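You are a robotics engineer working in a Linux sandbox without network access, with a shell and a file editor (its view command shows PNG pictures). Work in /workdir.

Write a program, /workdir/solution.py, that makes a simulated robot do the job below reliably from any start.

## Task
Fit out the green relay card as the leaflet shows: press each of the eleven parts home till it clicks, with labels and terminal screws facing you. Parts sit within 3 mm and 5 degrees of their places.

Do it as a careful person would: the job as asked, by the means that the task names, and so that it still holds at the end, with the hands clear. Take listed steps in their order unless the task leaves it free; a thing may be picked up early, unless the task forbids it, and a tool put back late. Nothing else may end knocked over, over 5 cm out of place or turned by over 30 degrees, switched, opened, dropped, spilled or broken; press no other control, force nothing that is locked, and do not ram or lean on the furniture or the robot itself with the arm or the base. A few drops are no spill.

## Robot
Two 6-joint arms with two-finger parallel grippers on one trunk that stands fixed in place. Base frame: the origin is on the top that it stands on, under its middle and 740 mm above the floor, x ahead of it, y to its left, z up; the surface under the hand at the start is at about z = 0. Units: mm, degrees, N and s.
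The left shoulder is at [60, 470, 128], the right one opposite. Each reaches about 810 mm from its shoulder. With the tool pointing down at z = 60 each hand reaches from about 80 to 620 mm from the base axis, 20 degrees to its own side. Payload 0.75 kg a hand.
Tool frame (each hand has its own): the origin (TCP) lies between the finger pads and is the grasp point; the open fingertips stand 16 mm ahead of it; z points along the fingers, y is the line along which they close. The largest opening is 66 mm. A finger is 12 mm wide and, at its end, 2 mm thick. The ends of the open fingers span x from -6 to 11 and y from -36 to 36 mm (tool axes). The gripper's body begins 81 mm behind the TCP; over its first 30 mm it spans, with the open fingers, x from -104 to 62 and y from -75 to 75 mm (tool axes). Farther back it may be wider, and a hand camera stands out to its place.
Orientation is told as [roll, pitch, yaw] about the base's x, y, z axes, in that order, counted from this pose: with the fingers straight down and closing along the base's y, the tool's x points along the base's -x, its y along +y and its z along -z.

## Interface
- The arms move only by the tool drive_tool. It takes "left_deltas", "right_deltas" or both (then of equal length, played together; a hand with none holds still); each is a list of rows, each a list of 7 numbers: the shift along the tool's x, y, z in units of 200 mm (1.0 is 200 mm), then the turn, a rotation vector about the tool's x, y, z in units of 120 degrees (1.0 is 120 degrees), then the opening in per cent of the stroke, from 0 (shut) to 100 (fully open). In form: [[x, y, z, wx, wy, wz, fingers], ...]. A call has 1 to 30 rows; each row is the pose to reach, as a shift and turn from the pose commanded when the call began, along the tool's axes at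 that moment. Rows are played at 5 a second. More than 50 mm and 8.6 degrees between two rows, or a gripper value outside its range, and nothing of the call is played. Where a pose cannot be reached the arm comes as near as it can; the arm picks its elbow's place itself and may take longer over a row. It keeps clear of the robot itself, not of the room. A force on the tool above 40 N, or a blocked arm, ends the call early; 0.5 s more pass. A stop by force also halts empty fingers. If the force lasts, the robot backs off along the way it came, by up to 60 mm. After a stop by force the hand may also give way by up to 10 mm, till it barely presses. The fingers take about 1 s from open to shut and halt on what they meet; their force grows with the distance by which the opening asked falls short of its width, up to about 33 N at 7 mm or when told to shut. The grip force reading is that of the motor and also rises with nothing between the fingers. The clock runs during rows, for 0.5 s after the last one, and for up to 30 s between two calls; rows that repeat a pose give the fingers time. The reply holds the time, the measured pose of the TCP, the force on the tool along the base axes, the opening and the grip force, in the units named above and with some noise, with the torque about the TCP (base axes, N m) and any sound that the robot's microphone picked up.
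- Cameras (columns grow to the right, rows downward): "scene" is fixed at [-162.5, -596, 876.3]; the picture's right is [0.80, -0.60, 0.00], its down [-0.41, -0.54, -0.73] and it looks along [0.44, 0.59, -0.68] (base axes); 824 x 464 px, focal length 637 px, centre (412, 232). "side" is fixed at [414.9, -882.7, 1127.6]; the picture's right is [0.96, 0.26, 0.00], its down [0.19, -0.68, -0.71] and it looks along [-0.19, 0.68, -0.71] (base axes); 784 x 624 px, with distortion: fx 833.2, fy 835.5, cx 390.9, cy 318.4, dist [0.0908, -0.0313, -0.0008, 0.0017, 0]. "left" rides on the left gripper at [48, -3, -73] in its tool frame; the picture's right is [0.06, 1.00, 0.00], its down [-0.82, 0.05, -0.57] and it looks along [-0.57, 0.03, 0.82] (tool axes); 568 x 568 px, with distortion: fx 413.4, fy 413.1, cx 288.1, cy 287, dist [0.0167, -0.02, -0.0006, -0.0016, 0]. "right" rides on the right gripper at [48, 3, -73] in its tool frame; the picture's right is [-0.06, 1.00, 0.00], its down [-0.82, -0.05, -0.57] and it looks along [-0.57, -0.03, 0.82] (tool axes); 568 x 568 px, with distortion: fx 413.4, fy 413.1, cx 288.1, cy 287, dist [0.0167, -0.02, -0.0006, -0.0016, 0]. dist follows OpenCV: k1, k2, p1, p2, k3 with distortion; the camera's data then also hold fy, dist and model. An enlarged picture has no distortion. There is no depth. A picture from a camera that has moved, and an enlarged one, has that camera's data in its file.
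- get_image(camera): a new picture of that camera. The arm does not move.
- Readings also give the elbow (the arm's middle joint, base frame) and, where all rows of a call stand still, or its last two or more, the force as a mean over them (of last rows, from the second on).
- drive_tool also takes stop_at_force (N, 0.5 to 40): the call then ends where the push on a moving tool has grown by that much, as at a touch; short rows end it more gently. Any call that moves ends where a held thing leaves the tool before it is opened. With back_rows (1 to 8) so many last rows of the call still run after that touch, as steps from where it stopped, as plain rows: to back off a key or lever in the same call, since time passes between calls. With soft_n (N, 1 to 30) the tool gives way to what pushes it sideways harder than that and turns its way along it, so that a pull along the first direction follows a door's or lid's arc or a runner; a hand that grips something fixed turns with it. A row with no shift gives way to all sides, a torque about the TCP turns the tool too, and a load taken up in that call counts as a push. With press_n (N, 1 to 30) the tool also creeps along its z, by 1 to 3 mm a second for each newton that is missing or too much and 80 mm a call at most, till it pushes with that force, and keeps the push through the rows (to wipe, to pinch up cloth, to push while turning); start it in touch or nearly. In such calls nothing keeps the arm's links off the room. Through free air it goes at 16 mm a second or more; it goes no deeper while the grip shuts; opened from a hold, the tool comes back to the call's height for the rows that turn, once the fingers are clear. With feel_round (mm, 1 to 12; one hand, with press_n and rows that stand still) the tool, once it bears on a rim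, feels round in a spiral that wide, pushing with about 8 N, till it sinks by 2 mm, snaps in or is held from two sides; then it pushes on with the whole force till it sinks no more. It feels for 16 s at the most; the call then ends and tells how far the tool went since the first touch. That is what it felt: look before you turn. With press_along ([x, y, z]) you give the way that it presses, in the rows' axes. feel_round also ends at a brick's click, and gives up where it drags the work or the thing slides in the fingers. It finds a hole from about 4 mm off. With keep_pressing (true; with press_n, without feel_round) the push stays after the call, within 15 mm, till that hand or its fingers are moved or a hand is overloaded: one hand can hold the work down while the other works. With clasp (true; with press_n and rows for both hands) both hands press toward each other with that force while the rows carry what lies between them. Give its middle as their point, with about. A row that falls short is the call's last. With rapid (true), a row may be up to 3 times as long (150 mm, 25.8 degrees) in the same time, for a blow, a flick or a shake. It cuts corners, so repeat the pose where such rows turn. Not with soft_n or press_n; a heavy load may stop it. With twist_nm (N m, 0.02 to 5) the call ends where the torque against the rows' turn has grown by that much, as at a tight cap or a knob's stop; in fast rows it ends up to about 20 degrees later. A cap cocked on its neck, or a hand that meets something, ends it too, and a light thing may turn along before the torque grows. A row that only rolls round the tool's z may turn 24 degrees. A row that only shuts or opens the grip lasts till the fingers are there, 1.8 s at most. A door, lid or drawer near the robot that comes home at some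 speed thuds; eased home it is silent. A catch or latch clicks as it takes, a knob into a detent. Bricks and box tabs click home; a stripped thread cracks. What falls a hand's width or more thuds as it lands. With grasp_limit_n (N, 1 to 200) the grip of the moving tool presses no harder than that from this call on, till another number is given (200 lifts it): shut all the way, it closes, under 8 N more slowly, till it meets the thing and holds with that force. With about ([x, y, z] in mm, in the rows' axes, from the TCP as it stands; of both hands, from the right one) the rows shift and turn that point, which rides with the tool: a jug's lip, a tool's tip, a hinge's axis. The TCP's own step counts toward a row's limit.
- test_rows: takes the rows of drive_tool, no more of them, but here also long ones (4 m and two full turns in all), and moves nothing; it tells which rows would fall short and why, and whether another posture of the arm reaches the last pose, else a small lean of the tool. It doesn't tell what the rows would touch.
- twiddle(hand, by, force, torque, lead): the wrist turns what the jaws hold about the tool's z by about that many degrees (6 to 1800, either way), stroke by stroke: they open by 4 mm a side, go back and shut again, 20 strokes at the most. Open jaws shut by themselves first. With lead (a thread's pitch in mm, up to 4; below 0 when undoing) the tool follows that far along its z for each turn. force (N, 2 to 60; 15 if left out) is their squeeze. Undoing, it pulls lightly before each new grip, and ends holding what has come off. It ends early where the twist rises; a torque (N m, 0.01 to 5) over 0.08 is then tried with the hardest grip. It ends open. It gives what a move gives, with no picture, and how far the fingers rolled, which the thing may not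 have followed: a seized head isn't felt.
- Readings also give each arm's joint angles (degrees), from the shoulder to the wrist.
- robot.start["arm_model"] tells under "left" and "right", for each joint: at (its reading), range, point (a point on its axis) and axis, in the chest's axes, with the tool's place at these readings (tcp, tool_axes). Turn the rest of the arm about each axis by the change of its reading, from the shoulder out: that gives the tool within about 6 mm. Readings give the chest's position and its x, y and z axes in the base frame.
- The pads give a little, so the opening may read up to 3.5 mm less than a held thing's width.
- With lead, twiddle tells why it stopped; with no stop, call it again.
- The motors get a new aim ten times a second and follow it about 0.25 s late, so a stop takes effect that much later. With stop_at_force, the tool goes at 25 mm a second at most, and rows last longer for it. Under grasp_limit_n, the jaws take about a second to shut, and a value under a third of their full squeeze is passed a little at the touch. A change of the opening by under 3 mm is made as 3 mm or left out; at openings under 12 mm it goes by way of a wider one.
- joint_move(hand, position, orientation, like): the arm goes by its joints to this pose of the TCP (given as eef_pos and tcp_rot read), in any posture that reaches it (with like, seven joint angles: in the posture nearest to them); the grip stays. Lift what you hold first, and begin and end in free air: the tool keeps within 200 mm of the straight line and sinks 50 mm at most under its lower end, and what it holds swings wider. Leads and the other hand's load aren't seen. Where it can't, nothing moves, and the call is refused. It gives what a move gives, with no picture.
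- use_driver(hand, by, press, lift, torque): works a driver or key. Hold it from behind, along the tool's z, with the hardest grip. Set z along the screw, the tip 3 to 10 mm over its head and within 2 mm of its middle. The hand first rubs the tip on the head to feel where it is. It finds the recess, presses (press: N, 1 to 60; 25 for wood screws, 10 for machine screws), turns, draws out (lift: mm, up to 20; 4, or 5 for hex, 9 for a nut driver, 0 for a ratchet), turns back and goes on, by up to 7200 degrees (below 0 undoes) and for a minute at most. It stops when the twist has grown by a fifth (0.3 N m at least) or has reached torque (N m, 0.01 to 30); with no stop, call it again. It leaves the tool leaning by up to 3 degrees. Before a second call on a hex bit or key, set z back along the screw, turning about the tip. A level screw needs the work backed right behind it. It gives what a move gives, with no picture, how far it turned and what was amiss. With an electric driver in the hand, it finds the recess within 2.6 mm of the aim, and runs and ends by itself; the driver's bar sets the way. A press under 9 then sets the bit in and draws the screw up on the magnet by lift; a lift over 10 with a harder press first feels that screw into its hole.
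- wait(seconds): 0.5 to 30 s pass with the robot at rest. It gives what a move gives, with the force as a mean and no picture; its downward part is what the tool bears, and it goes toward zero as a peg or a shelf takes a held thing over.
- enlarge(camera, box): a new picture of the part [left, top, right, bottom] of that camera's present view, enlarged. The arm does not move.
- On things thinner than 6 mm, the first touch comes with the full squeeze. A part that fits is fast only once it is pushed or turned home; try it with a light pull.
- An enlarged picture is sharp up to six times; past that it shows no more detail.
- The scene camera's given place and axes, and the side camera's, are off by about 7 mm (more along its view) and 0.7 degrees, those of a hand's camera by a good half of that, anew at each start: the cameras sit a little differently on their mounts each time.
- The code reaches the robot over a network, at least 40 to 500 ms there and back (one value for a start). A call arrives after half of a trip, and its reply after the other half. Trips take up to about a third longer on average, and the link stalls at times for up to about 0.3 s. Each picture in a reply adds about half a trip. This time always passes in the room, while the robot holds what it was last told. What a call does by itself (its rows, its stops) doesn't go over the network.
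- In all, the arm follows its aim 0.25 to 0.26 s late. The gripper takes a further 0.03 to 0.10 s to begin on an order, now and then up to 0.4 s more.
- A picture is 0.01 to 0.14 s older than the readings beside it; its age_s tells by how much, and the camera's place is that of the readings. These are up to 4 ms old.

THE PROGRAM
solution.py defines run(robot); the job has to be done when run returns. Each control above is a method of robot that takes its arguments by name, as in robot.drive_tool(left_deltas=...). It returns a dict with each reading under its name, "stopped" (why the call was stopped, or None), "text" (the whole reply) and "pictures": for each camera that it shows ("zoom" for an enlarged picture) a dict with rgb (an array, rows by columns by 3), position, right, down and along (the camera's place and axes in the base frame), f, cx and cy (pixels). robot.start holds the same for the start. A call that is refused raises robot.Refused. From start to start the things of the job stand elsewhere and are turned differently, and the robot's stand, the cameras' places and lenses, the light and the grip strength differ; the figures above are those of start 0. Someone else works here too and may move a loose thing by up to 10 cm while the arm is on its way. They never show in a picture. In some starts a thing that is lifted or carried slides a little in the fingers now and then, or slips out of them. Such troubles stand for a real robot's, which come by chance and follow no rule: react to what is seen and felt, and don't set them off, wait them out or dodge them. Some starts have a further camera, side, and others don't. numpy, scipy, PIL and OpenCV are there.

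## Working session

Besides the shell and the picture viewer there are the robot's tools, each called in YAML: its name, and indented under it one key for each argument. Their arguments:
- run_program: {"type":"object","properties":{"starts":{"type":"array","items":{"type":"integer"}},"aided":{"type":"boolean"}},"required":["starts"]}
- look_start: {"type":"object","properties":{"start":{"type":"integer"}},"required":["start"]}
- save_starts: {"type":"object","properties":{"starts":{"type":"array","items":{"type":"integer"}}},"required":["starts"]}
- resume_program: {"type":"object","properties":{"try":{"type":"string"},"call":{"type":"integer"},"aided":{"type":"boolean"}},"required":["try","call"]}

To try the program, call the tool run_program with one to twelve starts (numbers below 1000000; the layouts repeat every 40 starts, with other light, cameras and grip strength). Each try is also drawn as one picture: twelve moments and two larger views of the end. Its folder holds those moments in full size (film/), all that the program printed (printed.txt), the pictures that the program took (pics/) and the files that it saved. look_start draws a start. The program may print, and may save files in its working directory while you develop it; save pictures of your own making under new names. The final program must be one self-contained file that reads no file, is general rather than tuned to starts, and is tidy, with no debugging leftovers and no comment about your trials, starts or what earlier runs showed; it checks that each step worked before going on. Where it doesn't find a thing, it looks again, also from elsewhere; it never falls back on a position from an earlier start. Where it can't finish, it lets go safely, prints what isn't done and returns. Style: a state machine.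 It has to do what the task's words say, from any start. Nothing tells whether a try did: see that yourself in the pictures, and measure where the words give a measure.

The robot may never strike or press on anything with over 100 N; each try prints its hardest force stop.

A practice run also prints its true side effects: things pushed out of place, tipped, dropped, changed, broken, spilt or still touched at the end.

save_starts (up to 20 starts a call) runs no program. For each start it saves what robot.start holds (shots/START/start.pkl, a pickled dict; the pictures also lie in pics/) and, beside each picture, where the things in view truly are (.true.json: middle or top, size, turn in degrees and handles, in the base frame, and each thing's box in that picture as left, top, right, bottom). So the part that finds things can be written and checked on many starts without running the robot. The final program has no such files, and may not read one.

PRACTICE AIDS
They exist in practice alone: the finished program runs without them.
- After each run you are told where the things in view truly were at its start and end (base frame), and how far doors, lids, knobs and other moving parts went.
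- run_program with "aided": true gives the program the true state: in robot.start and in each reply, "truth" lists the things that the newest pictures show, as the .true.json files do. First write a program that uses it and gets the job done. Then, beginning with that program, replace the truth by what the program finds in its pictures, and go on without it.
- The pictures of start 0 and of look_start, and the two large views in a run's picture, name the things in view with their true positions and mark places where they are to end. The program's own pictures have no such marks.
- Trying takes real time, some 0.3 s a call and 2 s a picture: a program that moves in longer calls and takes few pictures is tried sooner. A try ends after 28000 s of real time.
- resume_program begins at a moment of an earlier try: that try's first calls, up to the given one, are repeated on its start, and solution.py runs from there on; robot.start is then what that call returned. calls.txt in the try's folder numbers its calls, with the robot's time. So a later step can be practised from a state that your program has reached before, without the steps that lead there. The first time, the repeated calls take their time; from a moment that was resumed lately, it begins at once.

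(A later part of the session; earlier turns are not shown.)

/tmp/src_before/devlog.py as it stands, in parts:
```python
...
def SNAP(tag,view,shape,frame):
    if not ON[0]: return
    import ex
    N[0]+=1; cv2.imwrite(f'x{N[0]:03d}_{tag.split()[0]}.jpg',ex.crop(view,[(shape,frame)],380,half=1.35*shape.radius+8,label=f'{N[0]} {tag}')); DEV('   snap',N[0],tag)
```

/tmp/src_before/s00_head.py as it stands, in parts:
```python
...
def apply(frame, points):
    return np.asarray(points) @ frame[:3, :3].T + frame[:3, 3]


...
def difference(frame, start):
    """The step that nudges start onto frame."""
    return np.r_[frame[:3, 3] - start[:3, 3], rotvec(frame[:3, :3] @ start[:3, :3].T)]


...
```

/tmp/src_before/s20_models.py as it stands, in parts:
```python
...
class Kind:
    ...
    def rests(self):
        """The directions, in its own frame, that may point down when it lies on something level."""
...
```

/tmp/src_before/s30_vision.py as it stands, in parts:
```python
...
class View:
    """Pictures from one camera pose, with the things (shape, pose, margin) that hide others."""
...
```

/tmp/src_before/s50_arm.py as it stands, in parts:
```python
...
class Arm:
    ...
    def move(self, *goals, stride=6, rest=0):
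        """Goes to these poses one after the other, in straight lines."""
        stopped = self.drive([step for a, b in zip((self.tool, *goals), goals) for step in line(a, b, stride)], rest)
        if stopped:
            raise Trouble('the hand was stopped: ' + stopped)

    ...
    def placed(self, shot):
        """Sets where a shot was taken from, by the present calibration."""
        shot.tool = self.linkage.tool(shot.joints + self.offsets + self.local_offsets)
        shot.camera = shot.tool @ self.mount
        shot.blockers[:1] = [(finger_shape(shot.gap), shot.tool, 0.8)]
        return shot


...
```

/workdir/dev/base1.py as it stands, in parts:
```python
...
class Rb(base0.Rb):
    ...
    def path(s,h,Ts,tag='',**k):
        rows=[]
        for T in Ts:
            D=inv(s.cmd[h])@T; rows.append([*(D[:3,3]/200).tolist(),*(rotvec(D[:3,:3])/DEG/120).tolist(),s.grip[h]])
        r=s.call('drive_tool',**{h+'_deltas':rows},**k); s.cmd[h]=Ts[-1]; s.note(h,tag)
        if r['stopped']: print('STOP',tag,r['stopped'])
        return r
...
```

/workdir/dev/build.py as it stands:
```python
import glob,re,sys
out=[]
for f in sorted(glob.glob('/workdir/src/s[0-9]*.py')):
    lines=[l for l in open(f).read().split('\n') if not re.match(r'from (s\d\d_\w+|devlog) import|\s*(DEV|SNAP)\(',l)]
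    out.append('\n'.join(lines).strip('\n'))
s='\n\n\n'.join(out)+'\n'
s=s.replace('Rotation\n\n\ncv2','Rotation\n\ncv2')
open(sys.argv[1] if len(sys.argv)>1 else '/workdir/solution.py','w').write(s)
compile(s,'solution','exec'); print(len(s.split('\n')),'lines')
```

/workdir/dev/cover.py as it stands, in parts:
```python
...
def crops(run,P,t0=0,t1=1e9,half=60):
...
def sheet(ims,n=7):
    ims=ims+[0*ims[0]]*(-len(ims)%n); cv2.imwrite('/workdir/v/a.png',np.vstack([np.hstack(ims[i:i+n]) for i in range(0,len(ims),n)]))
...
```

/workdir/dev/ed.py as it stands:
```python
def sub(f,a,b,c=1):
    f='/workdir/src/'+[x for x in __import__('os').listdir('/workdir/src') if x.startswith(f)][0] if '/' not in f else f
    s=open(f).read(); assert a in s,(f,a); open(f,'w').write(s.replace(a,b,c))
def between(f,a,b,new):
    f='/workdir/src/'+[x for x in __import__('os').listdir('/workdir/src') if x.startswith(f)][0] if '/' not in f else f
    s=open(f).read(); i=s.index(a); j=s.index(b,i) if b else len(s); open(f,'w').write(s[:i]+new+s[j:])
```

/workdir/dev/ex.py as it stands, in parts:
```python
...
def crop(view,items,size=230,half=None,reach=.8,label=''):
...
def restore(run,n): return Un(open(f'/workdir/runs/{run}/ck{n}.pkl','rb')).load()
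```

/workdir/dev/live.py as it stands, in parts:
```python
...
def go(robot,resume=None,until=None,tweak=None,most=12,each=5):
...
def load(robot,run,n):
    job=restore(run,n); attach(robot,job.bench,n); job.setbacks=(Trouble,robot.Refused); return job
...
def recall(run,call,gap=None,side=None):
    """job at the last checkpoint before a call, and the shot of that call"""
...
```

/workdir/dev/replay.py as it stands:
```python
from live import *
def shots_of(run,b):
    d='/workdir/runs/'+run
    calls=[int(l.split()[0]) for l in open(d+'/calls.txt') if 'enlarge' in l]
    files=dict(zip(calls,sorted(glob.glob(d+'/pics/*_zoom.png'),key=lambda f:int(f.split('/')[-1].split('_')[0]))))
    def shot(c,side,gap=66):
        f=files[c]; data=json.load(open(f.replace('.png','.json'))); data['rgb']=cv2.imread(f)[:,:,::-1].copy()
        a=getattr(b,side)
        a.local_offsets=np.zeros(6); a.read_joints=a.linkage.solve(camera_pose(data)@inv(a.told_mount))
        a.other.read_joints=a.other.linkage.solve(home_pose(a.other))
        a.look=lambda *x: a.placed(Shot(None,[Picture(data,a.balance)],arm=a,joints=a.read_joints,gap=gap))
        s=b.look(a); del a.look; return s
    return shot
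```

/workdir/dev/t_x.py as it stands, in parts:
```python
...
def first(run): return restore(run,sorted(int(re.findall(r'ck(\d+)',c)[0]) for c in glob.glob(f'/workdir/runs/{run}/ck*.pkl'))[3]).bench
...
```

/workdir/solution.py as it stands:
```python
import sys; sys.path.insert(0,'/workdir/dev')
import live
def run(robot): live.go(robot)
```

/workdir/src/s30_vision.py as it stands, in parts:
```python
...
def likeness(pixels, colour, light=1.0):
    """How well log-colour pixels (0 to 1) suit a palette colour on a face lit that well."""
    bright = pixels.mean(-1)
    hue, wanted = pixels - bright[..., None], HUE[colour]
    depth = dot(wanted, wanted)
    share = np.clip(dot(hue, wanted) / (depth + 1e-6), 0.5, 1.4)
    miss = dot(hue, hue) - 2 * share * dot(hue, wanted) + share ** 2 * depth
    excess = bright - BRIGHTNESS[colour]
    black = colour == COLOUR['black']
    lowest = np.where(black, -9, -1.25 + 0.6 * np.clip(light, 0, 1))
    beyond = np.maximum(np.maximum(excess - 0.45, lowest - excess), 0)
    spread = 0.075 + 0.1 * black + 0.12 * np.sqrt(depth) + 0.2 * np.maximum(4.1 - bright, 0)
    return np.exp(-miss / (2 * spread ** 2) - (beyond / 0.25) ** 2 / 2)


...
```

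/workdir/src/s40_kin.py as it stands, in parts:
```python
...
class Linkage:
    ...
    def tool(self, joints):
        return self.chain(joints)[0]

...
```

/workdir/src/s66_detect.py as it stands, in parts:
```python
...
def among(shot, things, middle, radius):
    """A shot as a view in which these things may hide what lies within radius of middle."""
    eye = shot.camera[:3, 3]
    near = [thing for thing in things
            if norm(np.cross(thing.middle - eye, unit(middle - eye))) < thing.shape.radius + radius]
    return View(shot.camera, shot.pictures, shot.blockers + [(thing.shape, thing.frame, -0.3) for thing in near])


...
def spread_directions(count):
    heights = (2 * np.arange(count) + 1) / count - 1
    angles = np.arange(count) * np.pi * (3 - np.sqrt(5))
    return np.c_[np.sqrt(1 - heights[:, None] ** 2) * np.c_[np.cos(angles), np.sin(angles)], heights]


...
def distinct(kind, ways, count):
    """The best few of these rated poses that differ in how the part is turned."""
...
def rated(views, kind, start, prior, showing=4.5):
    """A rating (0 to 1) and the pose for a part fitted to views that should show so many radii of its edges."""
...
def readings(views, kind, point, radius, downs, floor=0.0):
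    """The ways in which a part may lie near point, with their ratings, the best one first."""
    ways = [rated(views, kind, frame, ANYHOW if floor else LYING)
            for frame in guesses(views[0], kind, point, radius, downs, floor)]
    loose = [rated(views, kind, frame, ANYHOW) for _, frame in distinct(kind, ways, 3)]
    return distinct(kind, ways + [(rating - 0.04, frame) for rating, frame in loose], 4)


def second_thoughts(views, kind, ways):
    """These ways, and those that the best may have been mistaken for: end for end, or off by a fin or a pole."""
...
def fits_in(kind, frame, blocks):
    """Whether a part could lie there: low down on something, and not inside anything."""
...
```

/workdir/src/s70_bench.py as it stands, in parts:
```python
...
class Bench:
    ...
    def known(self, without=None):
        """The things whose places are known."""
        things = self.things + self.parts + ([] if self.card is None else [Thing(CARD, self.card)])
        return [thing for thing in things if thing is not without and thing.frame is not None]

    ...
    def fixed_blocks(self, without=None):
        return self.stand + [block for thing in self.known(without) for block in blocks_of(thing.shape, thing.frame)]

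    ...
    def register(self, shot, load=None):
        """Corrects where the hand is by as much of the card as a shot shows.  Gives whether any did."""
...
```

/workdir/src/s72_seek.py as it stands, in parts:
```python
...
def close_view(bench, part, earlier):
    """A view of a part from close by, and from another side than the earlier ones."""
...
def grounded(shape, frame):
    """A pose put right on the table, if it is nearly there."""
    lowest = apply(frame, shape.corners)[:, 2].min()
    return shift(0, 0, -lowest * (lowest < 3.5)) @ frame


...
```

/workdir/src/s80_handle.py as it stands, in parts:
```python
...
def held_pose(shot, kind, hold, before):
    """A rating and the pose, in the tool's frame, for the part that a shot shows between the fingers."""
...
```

```bash
cd /workdir; for d in runs/050* runs/046*; do L=$d/log.txt; echo "$d back $(grep -c '== BACK_OUT' $L) again $(grep -c '== PRESS_AGAIN' $L) picks $(grep -c '== PICK' $L) snaps $(grep -c 'heard: snap' $L) other: $(grep SOUND $L | grep -v 'heard: snap$' | sed 's/.*heard://' | tr '\n' ' ') lowinspect $(grep -E ' inspect [a-z ]+\[0\.[45]' $L | wc -l) lowpre $(grep -E '#[0-9]+ pregrasp 0\.[45]' $L | wc -l) lowhand $(grep -E 'in hand 0\.[345]' $L | wc -l)"; done; python dev/build.py; python dev/unused.py | head -2; awk 'length>120' solution.py; cp solution.py dev/cand_051.py
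```

```text
runs/050_start422 back 0 again 1 picks 17 snaps 11 other:  lowinspect 0 lowpre 0 lowhand 0
runs/050_start423 back 0 again 0 picks 13 snaps 11 other:  lowinspect 0 lowpre 0 lowhand 0
runs/050_start425 back 0 again 0 picks 14 snaps 11 other:  lowinspect 0 lowpre 0 lowhand 0
runs/050_start426 back 0 again 0 picks 11 snaps 11 other:  lowinspect 0 lowpre 0 lowhand 0
runs/050_start428 back 0 again 0 picks 14 snaps 11 other:  lowinspect 0 lowpre 0 lowhand 0
runs/050_start429 back 0 again 1 picks 14 snaps 11 other:  lowinspect 0 lowpre 0 lowhand 0
runs/050_start455 back 0 again 0 picks 14 snaps 11 other:  lowinspect 0 lowpre 0 lowhand 0
runs/050_start458 back 0 again 0 picks 14 snaps 11 other:  lowinspect 0 lowpre 0 lowhand 0
runs/046_start443 back 0 again 1 picks 14 snaps 11 other:  lowinspect 0 lowpre 0 lowhand 0
runs/046_start446 back 0 again 0 picks 14 snaps 11 other:  lowinspect 0 lowpre 0 lowhand 0
runs/046_start450 back 0 again 0 picks 16 snaps 11 other:  lowinspect 0 lowpre 0 lowhand 0
runs/046_start452 back 0 again 0 picks 18 snaps 11 other:  thud  lowinspect 0 lowpre 1 lowhand 0
runs/046_start453 back 0 again 1 picks 18 snaps 11 other:  lowinspect 0 lowpre 0 lowhand 0
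runs/046_start464 back 0 again 1 picks 15 snaps 11 other:  lowinspect 0 lowpre 0 lowhand 0
runs/046_start467 back 0 again 0 picks 14 snaps 11 other:  lowinspect 0 lowpre 0 lowhand 0
runs/046_start472 back 0 again 0 picks 14 snaps 11 other:  lowinspect 0 lowpre 0 lowhand 0
2656 lines
never read: [('run', 2652), ('choose', 2517), ('make_room', 2561), ('press', 2585), ('release', 2604), ('verify', 2610), ('press_again', 2617), ('recover', 2622), ('finish', 2639)]
dups []
```

run_program:
  starts: [430,431,432,433,434,435,436,437]

```text
start 430: the program ran to its end; ended at 1605 s after 881 calls; force stops 0; side effects: none; picture: runs/051_start430/film.png
truly, at the start (base frame, mm): plug-in relay middle [254.0, 399.0, 21.0], turned 115.0 degrees; plug-in relay middle [394.0, 92.0, 21.0], turned -165.0 degrees; plug-in relay middle [389.0, 11.0, 21.0], turned 59.0 degrees; timer module middle [101.0, 308.0, 24.0], turned 63.0 degrees; processor module middle [271.0, 258.0, 11.0], turned -158.0 degrees; orange terminal block middle [133.0, -113.0, 12.0], turned 138.0 degrees; green terminal block middle [135.0, -13.0, 8.0], turned -44.0 degrees; grey terminal block middle [81.0, -197.0, 12.0], turned 1.0 degrees; red fuse middle [254.0, -76.0, 7.0], turned 89.0 degrees; beige fuse middle [147.0, -144.0, 10.0], turned -83.0 degrees; fuse cover middle [114.0, -53.0, 16.0], turned -153.0 degrees; parts holder middle [310.0, -135.0, 7.0], turned -90.0 degrees; leaflet middle [546.0, 74.0, 133.0], turned -89.0 degrees; scrap tray middle [280.0, -365.0, 15.0], turned -90.0 degrees
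truly, at the end (base frame, mm): plug-in relay middle [310.0, -17.0, 41.0], turned -90.0 degrees; plug-in relay middle [310.0, 157.0, 41.0], turned -90.0 degrees; plug-in relay middle [310.0, 99.0, 41.0], turned -90.0 degrees; timer module middle [310.0, 41.0, 44.0], turned -90.0 degrees; processor module middle [252.0, 15.0, 27.0], turned -90.0 degrees; orange terminal block middle [189.0, 155.0, 31.0], turned -90.0 degrees; green terminal block middle [189.0, 90.0, 31.0], turned -90.0 degrees; grey terminal block middle [189.0, 5.0, 31.0], turned -90.0 degrees; red fuse middle [252.0, 145.0, 31.0], turned 90.0 degrees; beige fuse middle [251.0, 119.0, 32.0], turned 89.0 degrees; fuse cover middle [252.0, 132.0, 32.0], turned 90.0 degrees; clogged element middle [390.0, -440.0, 18.0], turned 90.0 degrees; scrap tray middle [280.0, -365.0, 15.0], turned -90.0 degrees; leaflet middle [541.0, -560.0, 133.0], turned -90.0 degrees; parts holder middle [310.0, -135.0, 7.0], turned -90.0 degrees
red fuse: it is not where it was thought to be
red fuse: it is not where it was thought to be
red fuse: it is not where it was thought to be
red fuse: it is not where it was thought to be
red fuse: it is not where it was thought to be
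red fuse: it is nowhere to be seen
relay: it no longer lies as it did
relay: it is not where it was thought to be
All eleven parts are home.

start 431: the program ran to its end; ended at 1003 s after 595 calls; force stops 0; side effects: none; picture: runs/051_start431/film.png
truly, at the start (base frame, mm): plug-in relay middle [324.0, 264.0, 21.0], turned -119.0 degrees; plug-in relay middle [394.0, 247.0, 21.0], turned 9.0 degrees; plug-in relay middle [211.0, 226.0, 21.0], turned -115.0 degrees; timer module middle [189.0, 161.0, 24.0], turned -52.0 degrees; processor module middle [298.0, 400.0, 11.0], turned -81.0 degrees; orange terminal block middle [413.0, 12.0, 12.0], turned -81.0 degrees; green terminal block middle [423.0, 144.0, 8.0], turned -175.0 degrees; grey terminal block middle [412.0, -26.0, 12.0], turned 156.0 degrees; red fuse middle [350.0, -72.0, 3.0], turned -94.0 degrees; beige fuse middle [177.0, -156.0, 3.0], turned -94.0 degrees; fuse cover middle [450.0, -314.0, 16.0], turned 108.0 degrees; parts holder middle [360.0, -135.0, 7.0], turned -90.0 degrees; leaflet middle [587.0, 93.0, 133.0], turned -87.0 degrees; scrap tray middle [330.0, -365.0, 15.0], turned -90.0 degrees; clogged element middle [440.0, -440.0, 18.0], turned 90.0 degrees
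truly, at the end (base frame, mm): plug-in relay middle [360.0, -17.0, 41.0], turned -90.0 degrees; plug-in relay middle [360.0, 157.0, 41.0], turned -90.0 degrees; plug-in relay middle [360.0, 99.0, 41.0], turned -90.0 degrees; timer module middle [360.0, 41.0, 44.0], turned -90.0 degrees; processor module middle [302.0, 15.0, 27.0], turned -90.0 degrees; orange terminal block middle [239.0, 155.0, 31.0], turned -90.0 degrees; green terminal block middle [239.0, 90.0, 31.0], turned -90.0 degrees; grey terminal block middle [239.0, 5.0, 31.0], turned -90.0 degrees; red fuse middle [302.0, 145.0, 31.0], turned 90.0 degrees; beige fuse middle [302.0, 119.0, 31.0], turned 90.0 degrees; fuse cover middle [302.0, 132.0, 32.0], turned -90.0 degrees; scrap tray middle [330.0, -365.0, 15.0], turned -90.0 degrees; clogged element middle [440.0, -440.0, 18.0], turned 90.0 degrees; leaflet middle [591.0, -560.0, 133.0], turned -90.0 degrees; parts holder middle [360.0, -135.0, 7.0], turned -90.0 degrees
red fuse: it does not go into its socket
All eleven parts are home.

start 432: the program ran to its end; ended at 988 s after 544 calls; force stops 0; side effects: none; picture: runs/051_start432/film.png
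truly, at the start (base frame, mm): plug-in relay middle [352.0, 239.0, 21.0], turned 55.0 degrees; plug-in relay middle [371.0, 382.0, 21.0], turned -151.0 degrees; plug-in relay middle [249.0, 380.0, 21.0], turned 0.0 degrees; timer module middle [268.0, 317.0, 24.0], turned 146.0 degrees; processor module middle [97.0, 172.0, 11.0], turned 95.0 degrees; orange terminal block middle [178.0, -182.0, 12.0], turned 25.0 degrees; green terminal block middle [129.0, 113.0, 8.0], turned -63.0 degrees; grey terminal block middle [108.0, -28.0, 12.0], turned 173.0 degrees; red fuse middle [399.0, -48.0, 3.0], turned 110.0 degrees; beige fuse middle [130.0, 20.0, 3.0], turned 155.0 degrees; fuse cover middle [232.0, -239.0, 16.0], turned 2.0 degrees; parts holder middle [310.0, -135.0, 7.0], turned -90.0 degrees; leaflet middle [532.0, 183.0, 133.0], turned -92.0 degrees; scrap tray middle [280.0, -365.0, 15.0], turned -90.0 degrees
truly, at the end (base frame, mm): plug-in relay middle [310.0, 157.0, 41.0], turned -90.0 degrees; plug-in relay middle [310.0, -17.0, 41.0], turned -90.0 degrees; plug-in relay middle [310.0, 99.0, 41.0], turned -90.0 degrees; timer module middle [310.0, 41.0, 44.0], turned -90.0 degrees; processor module middle [252.0, 15.0, 27.0], turned -90.0 degrees; orange terminal block middle [189.0, 155.0, 31.0], turned -90.0 degrees; green terminal block middle [189.0, 90.0, 31.0], turned -90.0 degrees; grey terminal block middle [189.0, 5.0, 31.0], turned -90.0 degrees; red fuse middle [252.0, 145.0, 31.0], turned 90.0 degrees; beige fuse middle [252.0, 119.0, 31.0], turned 90.0 degrees; fuse cover middle [252.0, 132.0, 32.0], turned 90.0 degrees; clogged element middle [390.0, -440.0, 18.0], turned 90.0 degrees; scrap tray middle [280.0, -365.0, 15.0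], turned -90.0 degrees; leaflet middle [541.0, -560.0, 133.0], turned -90.0 degrees; parts holder middle [310.0, -135.0, 7.0], turned -90.0 degrees; leaflet middle [532.0, 183.0, 133.0], turned -92.0 degrees
fuse cover: it no longer lies as it did
fuse cover: it is not where it was thought to be
All eleven parts are home.

start 433: the program ran to its end; ended at 877 s after 522 calls; force stops 0; side effects: none; picture: runs/051_start433/film.png
truly, at the start (base frame, mm): plug-in relay middle [480.0, 492.0, 21.0], turned 57.0 degrees; plug-in relay middle [346.0, 452.0, 21.0], turned 113.0 degrees; plug-in relay middle [169.0, 295.0, 21.0], turned 26.0 degrees; timer module middle [421.0, 376.0, 24.0], turned -24.0 degrees; processor module middle [443.0, 181.0, 11.0], turned -143.0 degrees; orange terminal block middle [509.0, -85.0, 12.0], turned -76.0 degrees; green terminal block middle [247.0, -60.0, 8.0], turned 97.0 degrees; grey terminal block middle [376.0, -169.0, 12.0], turned 142.0 degrees; red fuse middle [407.0, 260.0, 3.0], turned -154.0 degrees; beige fuse middle [450.0, -139.0, 3.0], turned -125.0 degrees; fuse cover middle [162.0, -58.0, 16.0], turned 17.0 degrees; leaflet middle [591.0, -460.0, 133.0], turned -90.0 degrees; clogged element middle [440.0, -340.0, 18.0], turned 90.0 degrees; scrap tray middle [330.0, -265.0, 15.0], turned -90.0 degrees; leaflet middle [599.0, 196.0, 133.0], turned -91.0 degrees
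truly, at the end (base frame, mm): plug-in relay middle [360.0, 257.0, 41.0], turned -90.0 degrees; plug-in relay middle [360.0, 199.0, 41.0], turned -90.0 degrees; plug-in relay middle [360.0, 83.0, 41.0], turned -90.0 degrees; timer module middle [360.0, 141.0, 44.0], turned -90.0 degrees; processor module middle [302.0, 115.0, 27.0], turned -90.0 degrees; orange terminal block middle [239.0, 255.0, 31.0], turned -90.0 degrees; green terminal block middle [239.0, 190.0, 31.0], turned -90.0 degrees; grey terminal block middle [239.0, 105.0, 31.0], turned -90.0 degrees; red fuse middle [302.0, 245.0, 32.0], turned 89.0 degrees; beige fuse middle [302.0, 219.0, 32.0], turned -90.0 degrees; fuse cover middle [302.0, 232.0, 32.0], turned -90.0 degrees; clogged element middle [440.0, -340.0, 18.0], turned 90.0 degrees; scrap tray middle [330.0, -265.0, 15.0], turned -90.0 degrees; leaflet middle [591.0, -460.0, 133.0], turned -90.0 degrees; leaflet middle [599.0, 196.0, 133.0], turned -91.0 degrees
All eleven parts are home.

start 434: the program ran to its end; ended at 745 s after 460 calls; force stops 0; side effects: none; picture: runs/051_start434/film.png
truly, at the start (base frame, mm): plug-in relay middle [106.0, 136.0, 21.0], turned -67.0 degrees; plug-in relay middle [368.0, 35.0, 21.0], turned 147.0 degrees; plug-in relay middle [260.0, 404.0, 21.0], turned -8.0 degrees; timer module middle [256.0, 328.0, 24.0], turned -43.0 degrees; processor module middle [353.0, 309.0, 11.0], turned -93.0 degrees; orange terminal block middle [413.0, -253.0, 12.0], turned 46.0 degrees; green terminal block middle [337.0, -278.0, 8.0], turned -139.0 degrees; grey terminal block middle [120.0, -112.0, 12.0], turned 64.0 degrees; red fuse middle [338.0, -134.0, 12.0], turned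 -167.0 degrees; beige fuse middle [355.0, 158.0, 10.0], turned -167.0 degrees; fuse cover middle [262.0, -261.0, 16.0], turned 7.0 degrees; parts holder middle [319.0, -132.0, 7.0], turned -77.0 degrees; leaflet middle [541.0, 112.0, 133.0], turned -89.0 degrees; scrap tray middle [280.0, -365.0, 15.0], turned -90.0 degrees; clogged element middle [390.0, -440.0, 18.0], turned 90.0 degrees
truly, at the end (base frame, mm): plug-in relay middle [310.0, -17.0, 41.0], turned -90.0 degrees; plug-in relay middle [310.0, 157.0, 41.0], turned -90.0 degrees; plug-in relay middle [310.0, 99.0, 41.0], turned -90.0 degrees; timer module middle [310.0, 41.0, 44.0], turned -90.0 degrees; processor module middle [252.0, 15.0, 27.0], turned -90.0 degrees; orange terminal block middle [189.0, 155.0, 31.0], turned -90.0 degrees; green terminal block middle [189.0, 90.0, 31.0], turned -90.0 degrees; grey terminal block middle [189.0, 5.0, 31.0], turned -90.0 degrees; red fuse middle [252.0, 145.0, 31.0], turned -91.0 degrees; beige fuse middle [252.0, 119.0, 31.0], turned 91.0 degrees; fuse cover middle [252.0, 132.0, 32.0], turned 90.0 degrees; clogged element middle [390.0, -440.0, 18.0], turned 90.0 degrees; scrap tray middle [280.0, -365.0, 15.0], turned -90.0 degrees; leaflet middle [541.0, -560.0, 133.0], turned -90.0 degrees; parts holder middle [319.0, -133.0, 7.0], turned -77.0 degrees
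grey terminal block: it no longer lies as it did
All eleven parts are home.

start 435: the program ran to its end; ended at 764 s after 446 calls; force stops 0; side effects: none; picture: runs/051_start435/film.png
truly, at the start (base frame, mm): plug-in relay middle [346.0, 361.0, 21.0], turned 137.0 degrees; plug-in relay middle [157.0, 266.0, 21.0], turned 164.0 degrees; plug-in relay middle [190.0, 347.0, 21.0], turned -166.0 degrees; timer module middle [287.0, 289.0, 24.0], turned 154.0 degrees; processor module middle [383.0, 104.0, 11.0], turned -43.0 degrees; orange terminal block middle [396.0, -8.0, 12.0], turned 121.0 degrees; green terminal block middle [382.0, -176.0, 8.0], turned -163.0 degrees; grey terminal block middle [187.0, -83.0, 12.0], turned 23.0 degrees; red fuse middle [460.0, -173.0, 3.0], turned 132.0 degrees; beige fuse middle [89.0, -95.0, 3.0], turned 39.0 degrees; fuse cover middle [286.0, -234.0, 16.0], turned -19.0 degrees; parts holder middle [310.0, -135.0, 7.0], turned -90.0 degrees; leaflet middle [537.0, 113.0, 133.0], turned -88.0 degrees; scrap tray middle [280.0, -365.0, 15.0], turned -90.0 degrees; clogged element middle [390.0, -440.0, 18.0], turned 90.0 degrees
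truly, at the end (base frame, mm): plug-in relay middle [310.0, 157.0, 41.0], turned -90.0 degrees; plug-in relay middle [310.0, -17.0, 41.0], turned -90.0 degrees; plug-in relay middle [310.0, 99.0, 41.0], turned -89.0 degrees; timer module middle [310.0, 41.0, 44.0], turned -90.0 degrees; processor module middle [252.0, 15.0, 27.0], turned -90.0 degrees; orange terminal block middle [189.0, 155.0, 31.0], turned -90.0 degrees; green terminal block middle [189.0, 90.0, 31.0], turned -90.0 degrees; grey terminal block middle [189.0, 5.0, 31.0], turned -90.0 degrees; red fuse middle [252.0, 145.0, 31.0], turned 90.0 degrees; beige fuse middle [252.0, 119.0, 31.0], turned 90.0 degrees; fuse cover middle [252.0, 132.0, 32.0], turned 90.0 degrees; clogged element middle [390.0, -440.0, 18.0], turned 90.0 degrees; scrap tray middle [280.0, -365.0, 15.0], turned -90.0 degrees; leaflet middle [541.0, -560.0, 133.0], turned -90.0 degrees; parts holder middle [310.0, -135.0, 7.0], turned -90.0 degrees
All eleven parts are home.

start 436: the program ran to its end; ended at 797 s after 497 calls; force stops 0; side effects: none; picture: runs/051_start436/film.png
truly, at the start (base frame, mm): plug-in relay middle [368.0, 169.0, 21.0], turned -167.0 degrees; plug-in relay middle [106.0, 228.0, 21.0], turned -119.0 degrees; plug-in relay middle [136.0, 326.0, 21.0], turned -9.0 degrees; timer module middle [247.0, 262.0, 24.0], turned -34.0 degrees; processor module middle [239.0, 345.0, 11.0], turned -126.0 degrees; orange terminal block middle [188.0, -70.0, 12.0], turned 86.0 degrees; green terminal block middle [340.0, -252.0, 8.0], turned 106.0 degrees; grey terminal block middle [391.0, 7.0, 12.0], turned -57.0 degrees; red fuse middle [398.0, 107.0, 3.0], turned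 174.0 degrees; beige fuse middle [443.0, -156.0, 3.0], turned 61.0 degrees; fuse cover middle [141.0, -195.0, 16.0], turned -32.0 degrees; parts holder middle [310.0, -135.0, 7.0], turned -90.0 degrees; leaflet middle [531.0, 168.0, 133.0], turned -91.0 degrees; scrap tray middle [280.0, -365.0, 15.0], turned -90.0 degrees
truly, at the end (base frame, mm): plug-in relay middle [310.0, 157.0, 41.0], turned -90.0 degrees; plug-in relay middle [310.0, -17.0, 41.0], turned -90.0 degrees; plug-in relay middle [310.0, 99.0, 41.0], turned -90.0 degrees; timer module middle [310.0, 41.0, 44.0], turned -90.0 degrees; processor module middle [252.0, 15.0, 27.0], turned -90.0 degrees; orange terminal block middle [189.0, 155.0, 31.0], turned -90.0 degrees; green terminal block middle [189.0, 90.0, 31.0], turned -90.0 degrees; grey terminal block middle [189.0, 5.0, 31.0], turned -90.0 degrees; red fuse middle [252.0, 145.0, 31.0], turned -90.0 degrees; beige fuse middle [252.0, 119.0, 31.0], turned 90.0 degrees; fuse cover middle [252.0, 132.0, 32.0], turned 90.0 degrees; clogged element middle [390.0, -440.0, 18.0], turned 90.0 degrees; scrap tray middle [280.0, -365.0, 15.0], turned -90.0 degrees; leaflet middle [541.0, -560.0, 133.0], turned -90.0 degrees; parts holder middle [310.0, -135.0, 7.0], turned -90.0 degrees; leaflet middle [531.0, 168.0, 133.0], turned -91.0 degrees
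All eleven parts are home.

start 437: the program ran to its end; ended at 816 s after 498 calls; force stops 0; side effects: none; picture: runs/051_start437/film.png
truly, at the start (base frame, mm): plug-in relay middle [145.0, 277.0, 21.0], turned 0.0 degrees; plug-in relay middle [195.0, 363.0, 21.0], turned 156.0 degrees; plug-in relay middle [387.0, 169.0, 21.0], turned -180.0 degrees; timer module middle [144.0, 127.0, 24.0], turned 166.0 degrees; processor module middle [379.0, 401.0, 11.0], turned -147.0 degrees; orange terminal block middle [214.0, -265.0, 12.0], turned -53.0 degrees; green terminal block middle [319.0, -70.0, 8.0], turned -180.0 degrees; grey terminal block middle [360.0, -40.0, 12.0], turned -65.0 degrees; red fuse middle [437.0, -243.0, 3.0], turned 29.0 degrees; beige fuse middle [398.0, 89.0, 3.0], turned 109.0 degrees; fuse cover middle [117.0, -93.0, 16.0], turned 106.0 degrees; parts holder middle [310.0, -135.0, 7.0], turned -90.0 degrees; leaflet middle [541.0, 70.0, 133.0], turned -90.0 degrees; scrap tray middle [280.0, -365.0, 15.0], turned -90.0 degrees; clogged element middle [390.0, -440.0, 18.0], turned 90.0 degrees
truly, at the end (base frame, mm): plug-in relay middle [310.0, 99.0, 41.0], turned -90.0 degrees; plug-in relay middle [310.0, -17.0, 41.0], turned -90.0 degrees; plug-in relay middle [310.0, 157.0, 41.0], turned -90.0 degrees; timer module middle [310.0, 41.0, 44.0], turned -90.0 degrees; processor module middle [252.0, 15.0, 27.0], turned -90.0 degrees; orange terminal block middle [189.0, 155.0, 31.0], turned -90.0 degrees; green terminal block middle [189.0, 90.0, 31.0], turned -90.0 degrees; grey terminal block middle [189.0, 5.0, 31.0], turned -90.0 degrees; red fuse middle [252.0, 145.0, 31.0], turned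 90.0 degrees; beige fuse middle [252.0, 119.0, 31.0], turned -90.0 degrees; fuse cover middle [252.0, 132.0, 32.0], turned 90.0 degrees; clogged element middle [390.0, -440.0, 18.0], turned 90.0 degrees; scrap tray middle [280.0, -365.0, 15.0], turned -90.0 degrees; leaflet middle [541.0, -560.0, 133.0], turned -90.0 degrees; parts holder middle [310.0, -135.0, 7.0], turned -90.0 degrees
processor module: it no longer lies as it did
processor module: it is not where it was thought to be
All eleven parts are home.
```

```bash
cd /workdir/dev; python -c "
from cover import *
c=[i for i in crops('051_430',(254,-76,7),0,900,30) if i[60:140,60:140].mean()>35]; print(len(c)); sheet(c[:21])"
```

```text
50
```

View /workdir/v/a.png

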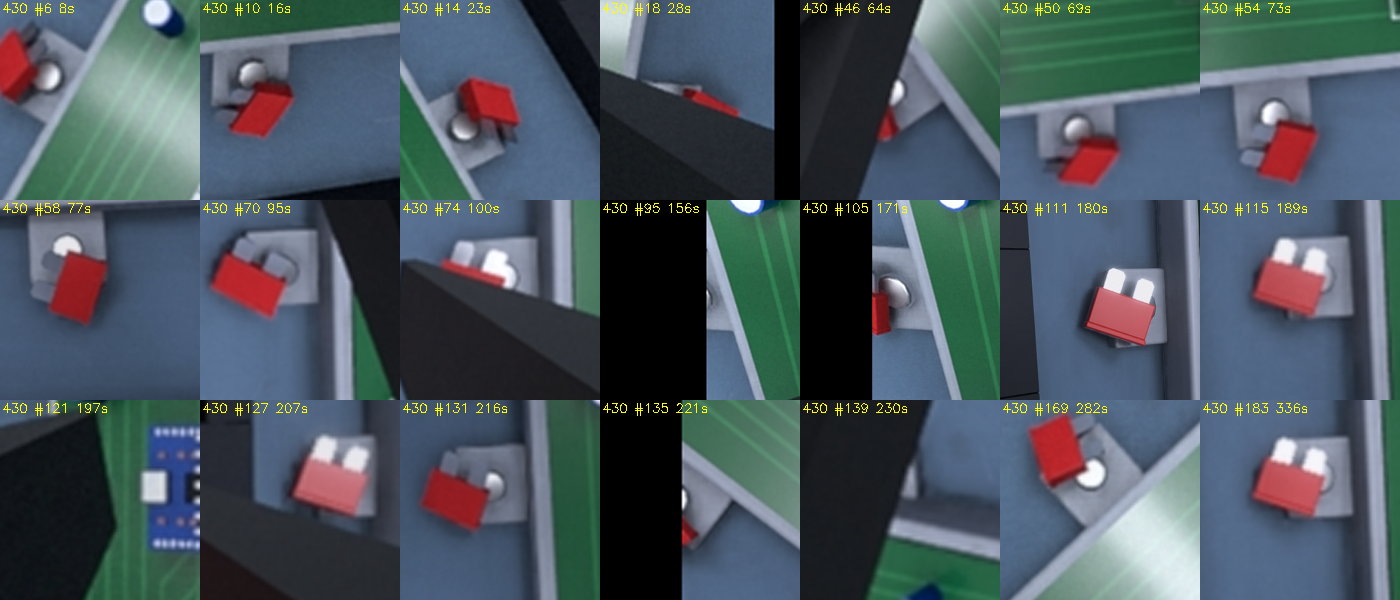

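```bash
cd /workdir/dev; cat > _e.py <<'E'
from ed import *
between('s72',"def inspect(bench, part):",None,'''def ways_to_lie(views, part, earlier):
    """The ways in which a part may lie by these views, with their ratings, the best one first."""
    kind = part.kind
    lowest = apply(part.frame, kind.shape.corners)[:, 2].min()
    arguments = views, kind, part.middle, 14
    ways = [rated(views, kind, frame, LYING) for _, frame in earlier]
    ways = distinct(kind, ways + readings(*arguments, kind.rests(), lowest * (lowest > 5)), 4)
    if 0.42 < ways[0][0] < 0.7 and kind.shape.radius < 25:
        ways = distinct(kind, ways + readings(*arguments, spread_directions(70), max(lowest, 1)), 4)
    return second_thoughts(views, kind, ways)


def inspect(bench, part):
    """Looks at a part till it is clear how it lies.  Gives whether it is there at all."""
    kind, views, useless = part.kind, [], []
    ways = [(0, part.frame)]
    while len(views) < 3 and len(useless) < 2:
        view = close_view(bench, part, views + useless)
        found = ways_to_lie([view] + views, part, ways)
        DEV('inspect', kind.name, [float(w[0]) for w in found], found[0][1], moved=kind.gap(found[0][1], part.frame))
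        SNAP(f'inspect {found[0][0]:.2f}', view, kind.shape, found[0][1])
        if found[0][0] < 0.45 or not fits_in(kind, found[0][1], bench.fixed_blocks(part)):
            useless.append(view)  # glare may hide it from this side
            continue
        views, ways = [view] + views, found
        part.frame = grounded(kind.shape, ways[0][1])
        if ways[0][0] > 0.62 and all(rating < ways[0][0] - 0.1 / len(views) for rating, _ in ways[1:]):
            return True
    return len(views) > 1 and ways[0][0] > 0.52
''')
E
python _e.py; python -c "
from cover import *
c=[i for i in crops('051_431',(290,145,35),150,420,45)]; print(len(c)); sheet(c[:14])"; cat > ../solution.py <<'E'
import sys; sys.path.insert(0,'/workdir/dev')
import live
def run(robot): live.go(robot,most=4,until=lambda j: j.part and j.part.kind.name=='beige fuse')
E
```

```text
6
```

View /workdir/v/a.png

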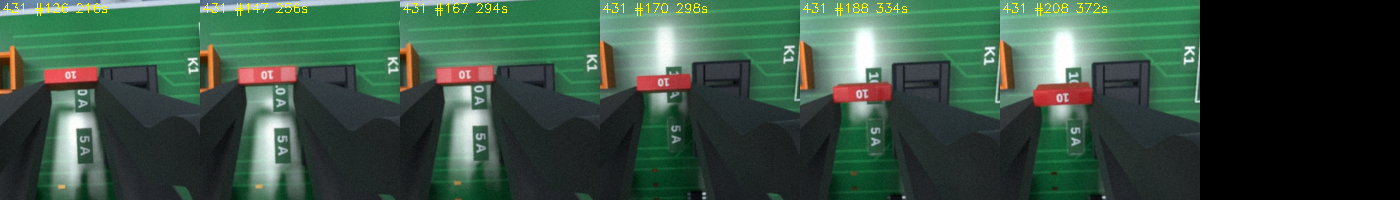

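run_program:
  starts: [430,431]

```text
start 430: the program ran to its end; ended at 264 s after 161 calls; force stops 0; side effects: none; picture: runs/052_start430/film.png
truly, at the start (base frame, mm): plug-in relay middle [254.0, 399.0, 21.0], turned 115.0 degrees; plug-in relay middle [394.0, 92.0, 21.0], turned -165.0 degrees; plug-in relay middle [389.0, 11.0, 21.0], turned 59.0 degrees; timer module middle [101.0, 308.0, 24.0], turned 63.0 degrees; processor module middle [271.0, 258.0, 11.0], turned -158.0 degrees; orange terminal block middle [133.0, -113.0, 12.0], turned 138.0 degrees; green terminal block middle [135.0, -13.0, 8.0], turned -44.0 degrees; grey terminal block middle [81.0, -197.0, 12.0], turned 1.0 degrees; red fuse middle [254.0, -76.0, 7.0], turned 89.0 degrees; beige fuse middle [147.0, -144.0, 10.0], turned -83.0 degrees; fuse cover middle [114.0, -53.0, 16.0], turned -153.0 degrees; parts holder middle [310.0, -135.0, 7.0], turned -90.0 degrees; leaflet middle [546.0, 74.0, 133.0], turned -89.0 degrees; scrap tray middle [280.0, -365.0, 15.0], turned -90.0 degrees
truly, at the end (base frame, mm): plug-in relay middle [254.0, 399.0, 21.0], turned 115.0 degrees; plug-in relay middle [394.0, 92.0, 21.0], turned -165.0 degrees; plug-in relay middle [389.0, 11.0, 21.0], turned 59.0 degrees; timer module middle [101.0, 308.0, 24.0], turned 63.0 degrees; processor module middle [252.0, 15.0, 27.0], turned -90.0 degrees; orange terminal block middle [133.0, -113.0, 12.0], turned 138.0 degrees; green terminal block middle [135.0, -13.0, 8.0], turned -44.0 degrees; grey terminal block middle [81.0, -197.0, 12.0], turned 1.0 degrees; red fuse middle [252.0, 145.0, 31.0], turned 90.0 degrees; beige fuse middle [147.0, -144.0, 10.0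], turned -83.0 degrees; fuse cover middle [114.0, -53.0, 16.0], turned -153.0 degrees; parts holder middle [310.0, -135.0, 7.0], turned -90.0 degrees; leaflet middle [546.0, 74.0, 133.0], turned -89.0 degrees

start 431: the program ran to its end; ended at 289 s after 169 calls; force stops 0; side effects: none; picture: runs/052_start431/film.png
truly, at the start (base frame, mm): plug-in relay middle [324.0, 264.0, 21.0], turned -119.0 degrees; plug-in relay middle [394.0, 247.0, 21.0], turned 9.0 degrees; plug-in relay middle [211.0, 226.0, 21.0], turned -115.0 degrees; timer module middle [189.0, 161.0, 24.0], turned -52.0 degrees; processor module middle [298.0, 400.0, 11.0], turned -81.0 degrees; orange terminal block middle [413.0, 12.0, 12.0], turned -81.0 degrees; green terminal block middle [423.0, 144.0, 8.0], turned -175.0 degrees; grey terminal block middle [412.0, -26.0, 12.0], turned 156.0 degrees; red fuse middle [350.0, -72.0, 3.0], turned -94.0 degrees; beige fuse middle [177.0, -156.0, 3.0], turned -94.0 degrees; fuse cover middle [450.0, -314.0, 16.0], turned 108.0 degrees; parts holder middle [360.0, -135.0, 7.0], turned -90.0 degrees; leaflet middle [587.0, 93.0, 133.0], turned -87.0 degrees; scrap tray middle [330.0, -365.0, 15.0], turned -90.0 degrees; clogged element middle [440.0, -440.0, 18.0], turned 90.0 degrees
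truly, at the end (base frame, mm): plug-in relay middle [324.0, 264.0, 21.0], turned -119.0 degrees; plug-in relay middle [394.0, 247.0, 21.0], turned 9.0 degrees; plug-in relay middle [211.0, 226.0, 21.0], turned -115.0 degrees; timer module middle [189.0, 161.0, 24.0], turned -52.0 degrees; processor module middle [302.0, 15.0, 27.0], turned -90.0 degrees; orange terminal block middle [413.0, 12.0, 12.0], turned -81.0 degrees; green terminal block middle [423.0, 144.0, 8.0], turned -175.0 degrees; grey terminal block middle [412.0, -26.0, 12.0], turned 156.0 degrees; red fuse middle [302.0, 144.0, 32.0], turned 89.0 degrees; beige fuse middle [177.0, -156.0, 3.0], turned -94.0 degrees; fuse cover middle [450.0, -314.0, 16.0], turned 108.0 degrees; leaflet middle [587.0, 93.0, 133.0], turned -87.0 degrees; parts holder middle [360.0, -135.0, 7.0], turned -90.0 degrees
```

```bash
cd /workdir/dev; grep -E "inspect red|pregrasp 0|TROUBLE" ../runs/052_start430/log.txt | grep -v snap | cut -c1-120; echo; awk '/== SEARCH red/{f=1} f' ../runs/052_start431/log.txt | grep -E "inspect red|move |in hand|register|enter|rocked|pressed|shut" | grep -v "snap " | cut -c1-140 | head -24; ls ../runs/052_start431/ck* | tr '\n' ' ' | sed 's/[^ ]*ck//g'
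```

```text
 194 #86 pregrasp 0.83 [-0.5 0.4 -0.8 | -0.3 0.2 0.1]
 236 #111 inspect red fuse [0.62 0.51 0.50 0.49] [248.3 -69.1 7.4 | -127.9 45.1 -111.0] moved=[1.92 0.47]
 251 #115 pregrasp 0.87 [0.1 -0.7 -1.5 | -0.1 -0.4 -2.1]
 279 #133 inspect red fuse [0.85 0.61 0.54 0.45] [444.9 -257.7 0.2 | -14.9 -88.6 -15.2] moved=[2.1 0.04]
 284 #137 pregrasp 0.96 [-0.3 0.3 -2.7 | -0.1 -0.5 -0.2]

 247 #110 register q=0.79 support=483.20 tool=[-0.3 -0.4 0.0 | 0.2 0.2 0.1]
 248 #110 inspect red fuse [0.88 0.54 0.51 0.48] [351.5 -64.2 1.2 | 74.5 67.8 -71.7] moved=[1.89 0.03]
 248 #110 move right 4.98 True [-15.7 0.0 18.9 | 169.2 0.0 61.6] 32.60 [304.3 142.6 21.3 | 0.0 0.0 89.3]
 260 #119 shut 18.00 33.40 [-1.35 0.28 -2.7] width=18.60
 274 #125 register q=0.88 support=712.57 tool=[0.9 -0.2 -0.5 | -0.1 -0.1 -0.0]
 275 #125 in hand 0.70 slip=[0.0 -0.0 -0.2 | -0.0 0.5 -0.2] gap=17.70
 282 #129 enter [0.3 -0.1 6.4 | -0.1 -0.3 0.3] force=[0.70 -1.40 2.6]
 285 #130 rocked [0.3 0.0 4.8 | 0.1 0.1 0.1] force=[-0.30 -1.20 5.4] gap=17.70
 313 #142 pressed False [2.0 0.2 1.7 | -0.1 -0.4 0.6]
 320 #146 register q=0.88 support=731.62 tool=[-0.2 0.1 0.0 | 0.1 0.0 -0.0]
 321 #146 in hand 0.69 slip=[2.7 -0.0 1.0 | -0.2 10.0 0.3] gap=17.70
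 326 #149 register q=0.87 support=730.26 tool=[0.3 0.0 0.2 | -0.2 0.0 -0.1]
 326 #149 in hand 0.84 slip=[2.2 0.0 0.6 | -0.0 7.4 0.1] gap=17.70
 331 #152 register q=0.80 support=667.78 tool=[-0.1 0.2 0.1 | 0.1 0.0 0.0]
 331 #152 in hand 0.87 slip=[0.0 0.0 0.2 | 0.1 -0.1 -0.1] gap=17.70
 339 #157 enter [2.0 0.1 5.8 | 0.1 -0.7 0.0] force=[1.00 1.20 3.5]
 342 #158 rocked [1.7 0.1 5.5 | -0.2 -0.3 -0.1] force=[0.70 2.3 1.90] gap=17.70
 357 #164 pressed True [1.4 -0.1 -0.1 | -0.1 -0.5 0.1]
 362 #169 register q=0.94 support=558.41 tool=[-0.2 0.2 -0.0 | -0.0 0.0 0.0]
0.pkl 102.pkl 104.pkl 110.pkl 120.pkl 123.pkl 130.pkl 142.pkl 144.pkl 158.pkl 164.pkl 167.pkl 169.pkl 78.pkl 82.pkl 91.pkl 93.pkl 98.pkl 99.pkl 
```

```bash
cd /workdir/dev; cat > t_gl.py <<'E'
from replay import *
devlog.ON[0]=False
ims=[]
for c in (125,146):
    job,s=recall('052_start431',c); a=s.arm; s.gap+=FINGER_GIVE*33; a.placed(s); job.bench.register(s,job.load)
    r,f=held_pose(s,job.part.kind,job.move.hold,job.load.frame); print(c,round(r,2),difference(f,job.load.frame)*U)
    ims.append(crop(View(s.camera,s.pictures),[(job.part.shape,s.tool@f)],label=f'{c} {r:.2f}'))
b=restore('052_start430',111).bench; p=b.parts[1]; sh=shots_of('051_start430',b)
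for c in (111,115,127,183):
    s=sh(c,'right'); v=among(s,b.known(p),p.middle,40); w=ways_to_lie([v],p,[(0,p.frame)]); print(c,[round(float(x[0]),2) for x in w],p.kind.gap(w[0][1],p.frame))
    ims.append(crop(v,[(p.shape,w[0][1])],label=f'{c} {w[0][0]:.2f}'))
cv2.imwrite(f'/workdir/v/{sys.argv[1]}.png',np.hstack(ims))
E
python t_gl.py g0; cat > _e.py <<'E'
from ed import *
sub('s30',"""    beyond = np.maximum(np.maximum(excess - 0.45, lowest - excess), 0)
""","""    highest = 0.45 + 0.9 * np.maximum(1 - share, 0) * np.sqrt(depth)  # glare makes a colour pale and bright
    beyond = np.maximum(np.maximum(excess - highest, lowest - excess), 0)
""")
E
python _e.py; python t_gl.py g1; python -c "
import cv2,numpy as np
cv2.imwrite('/workdir/v/a.png',np.vstack([cv2.imread(f'/workdir/v/g{i}.png') for i in (0,1)]))"
```

```text
125 0.7 [ 0.02 -0.04 -0.19 -0.01  0.55 -0.2 ]
146 0.69 [ 2.68 -0.05  1.   -0.23 10.03  0.29]
111 [0.69, 0.68, 0.52, 0.49] (np.float64(2.7940658330514103), np.float64(0.029330062233582373))
115 [0.85, 0.64, 0.55, 0.46] (np.float64(3.075520713796479), np.float64(0.0349849984954527))
127 [0.6, 0.53, 0.49, 0.44] (np.float64(6.049636747049175), np.float64(0.01846148407394922))
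183 [0.85, 0.6, 0.54, 0.45] (np.float64(3.154530605028162), np.float64(0.038649821089413144))
125 0.73 [ 0.02 -0.04 -0.2  -0.    0.53 -0.2 ]
146 0.73 [ 2.66 -0.05  1.   -0.23  9.98  0.3 ]
111 [0.75, 0.58, 0.52, 0.44] (np.float64(2.7927452574964606), np.float64(0.03053786183791464))
115 [0.87, 0.64, 0.55, 0.46] (np.float64(3.0781914302292273), np.float64(0.0349611318340058))
127 [0.69, 0.59, 0.57, 0.49] (np.float64(6.042760252276703), np.float64(0.020841728473355216))
183 [0.87, 0.61, 0.54, 0.45] (np.float64(3.15767807080384), np.float64(0.03880725378177591))
```

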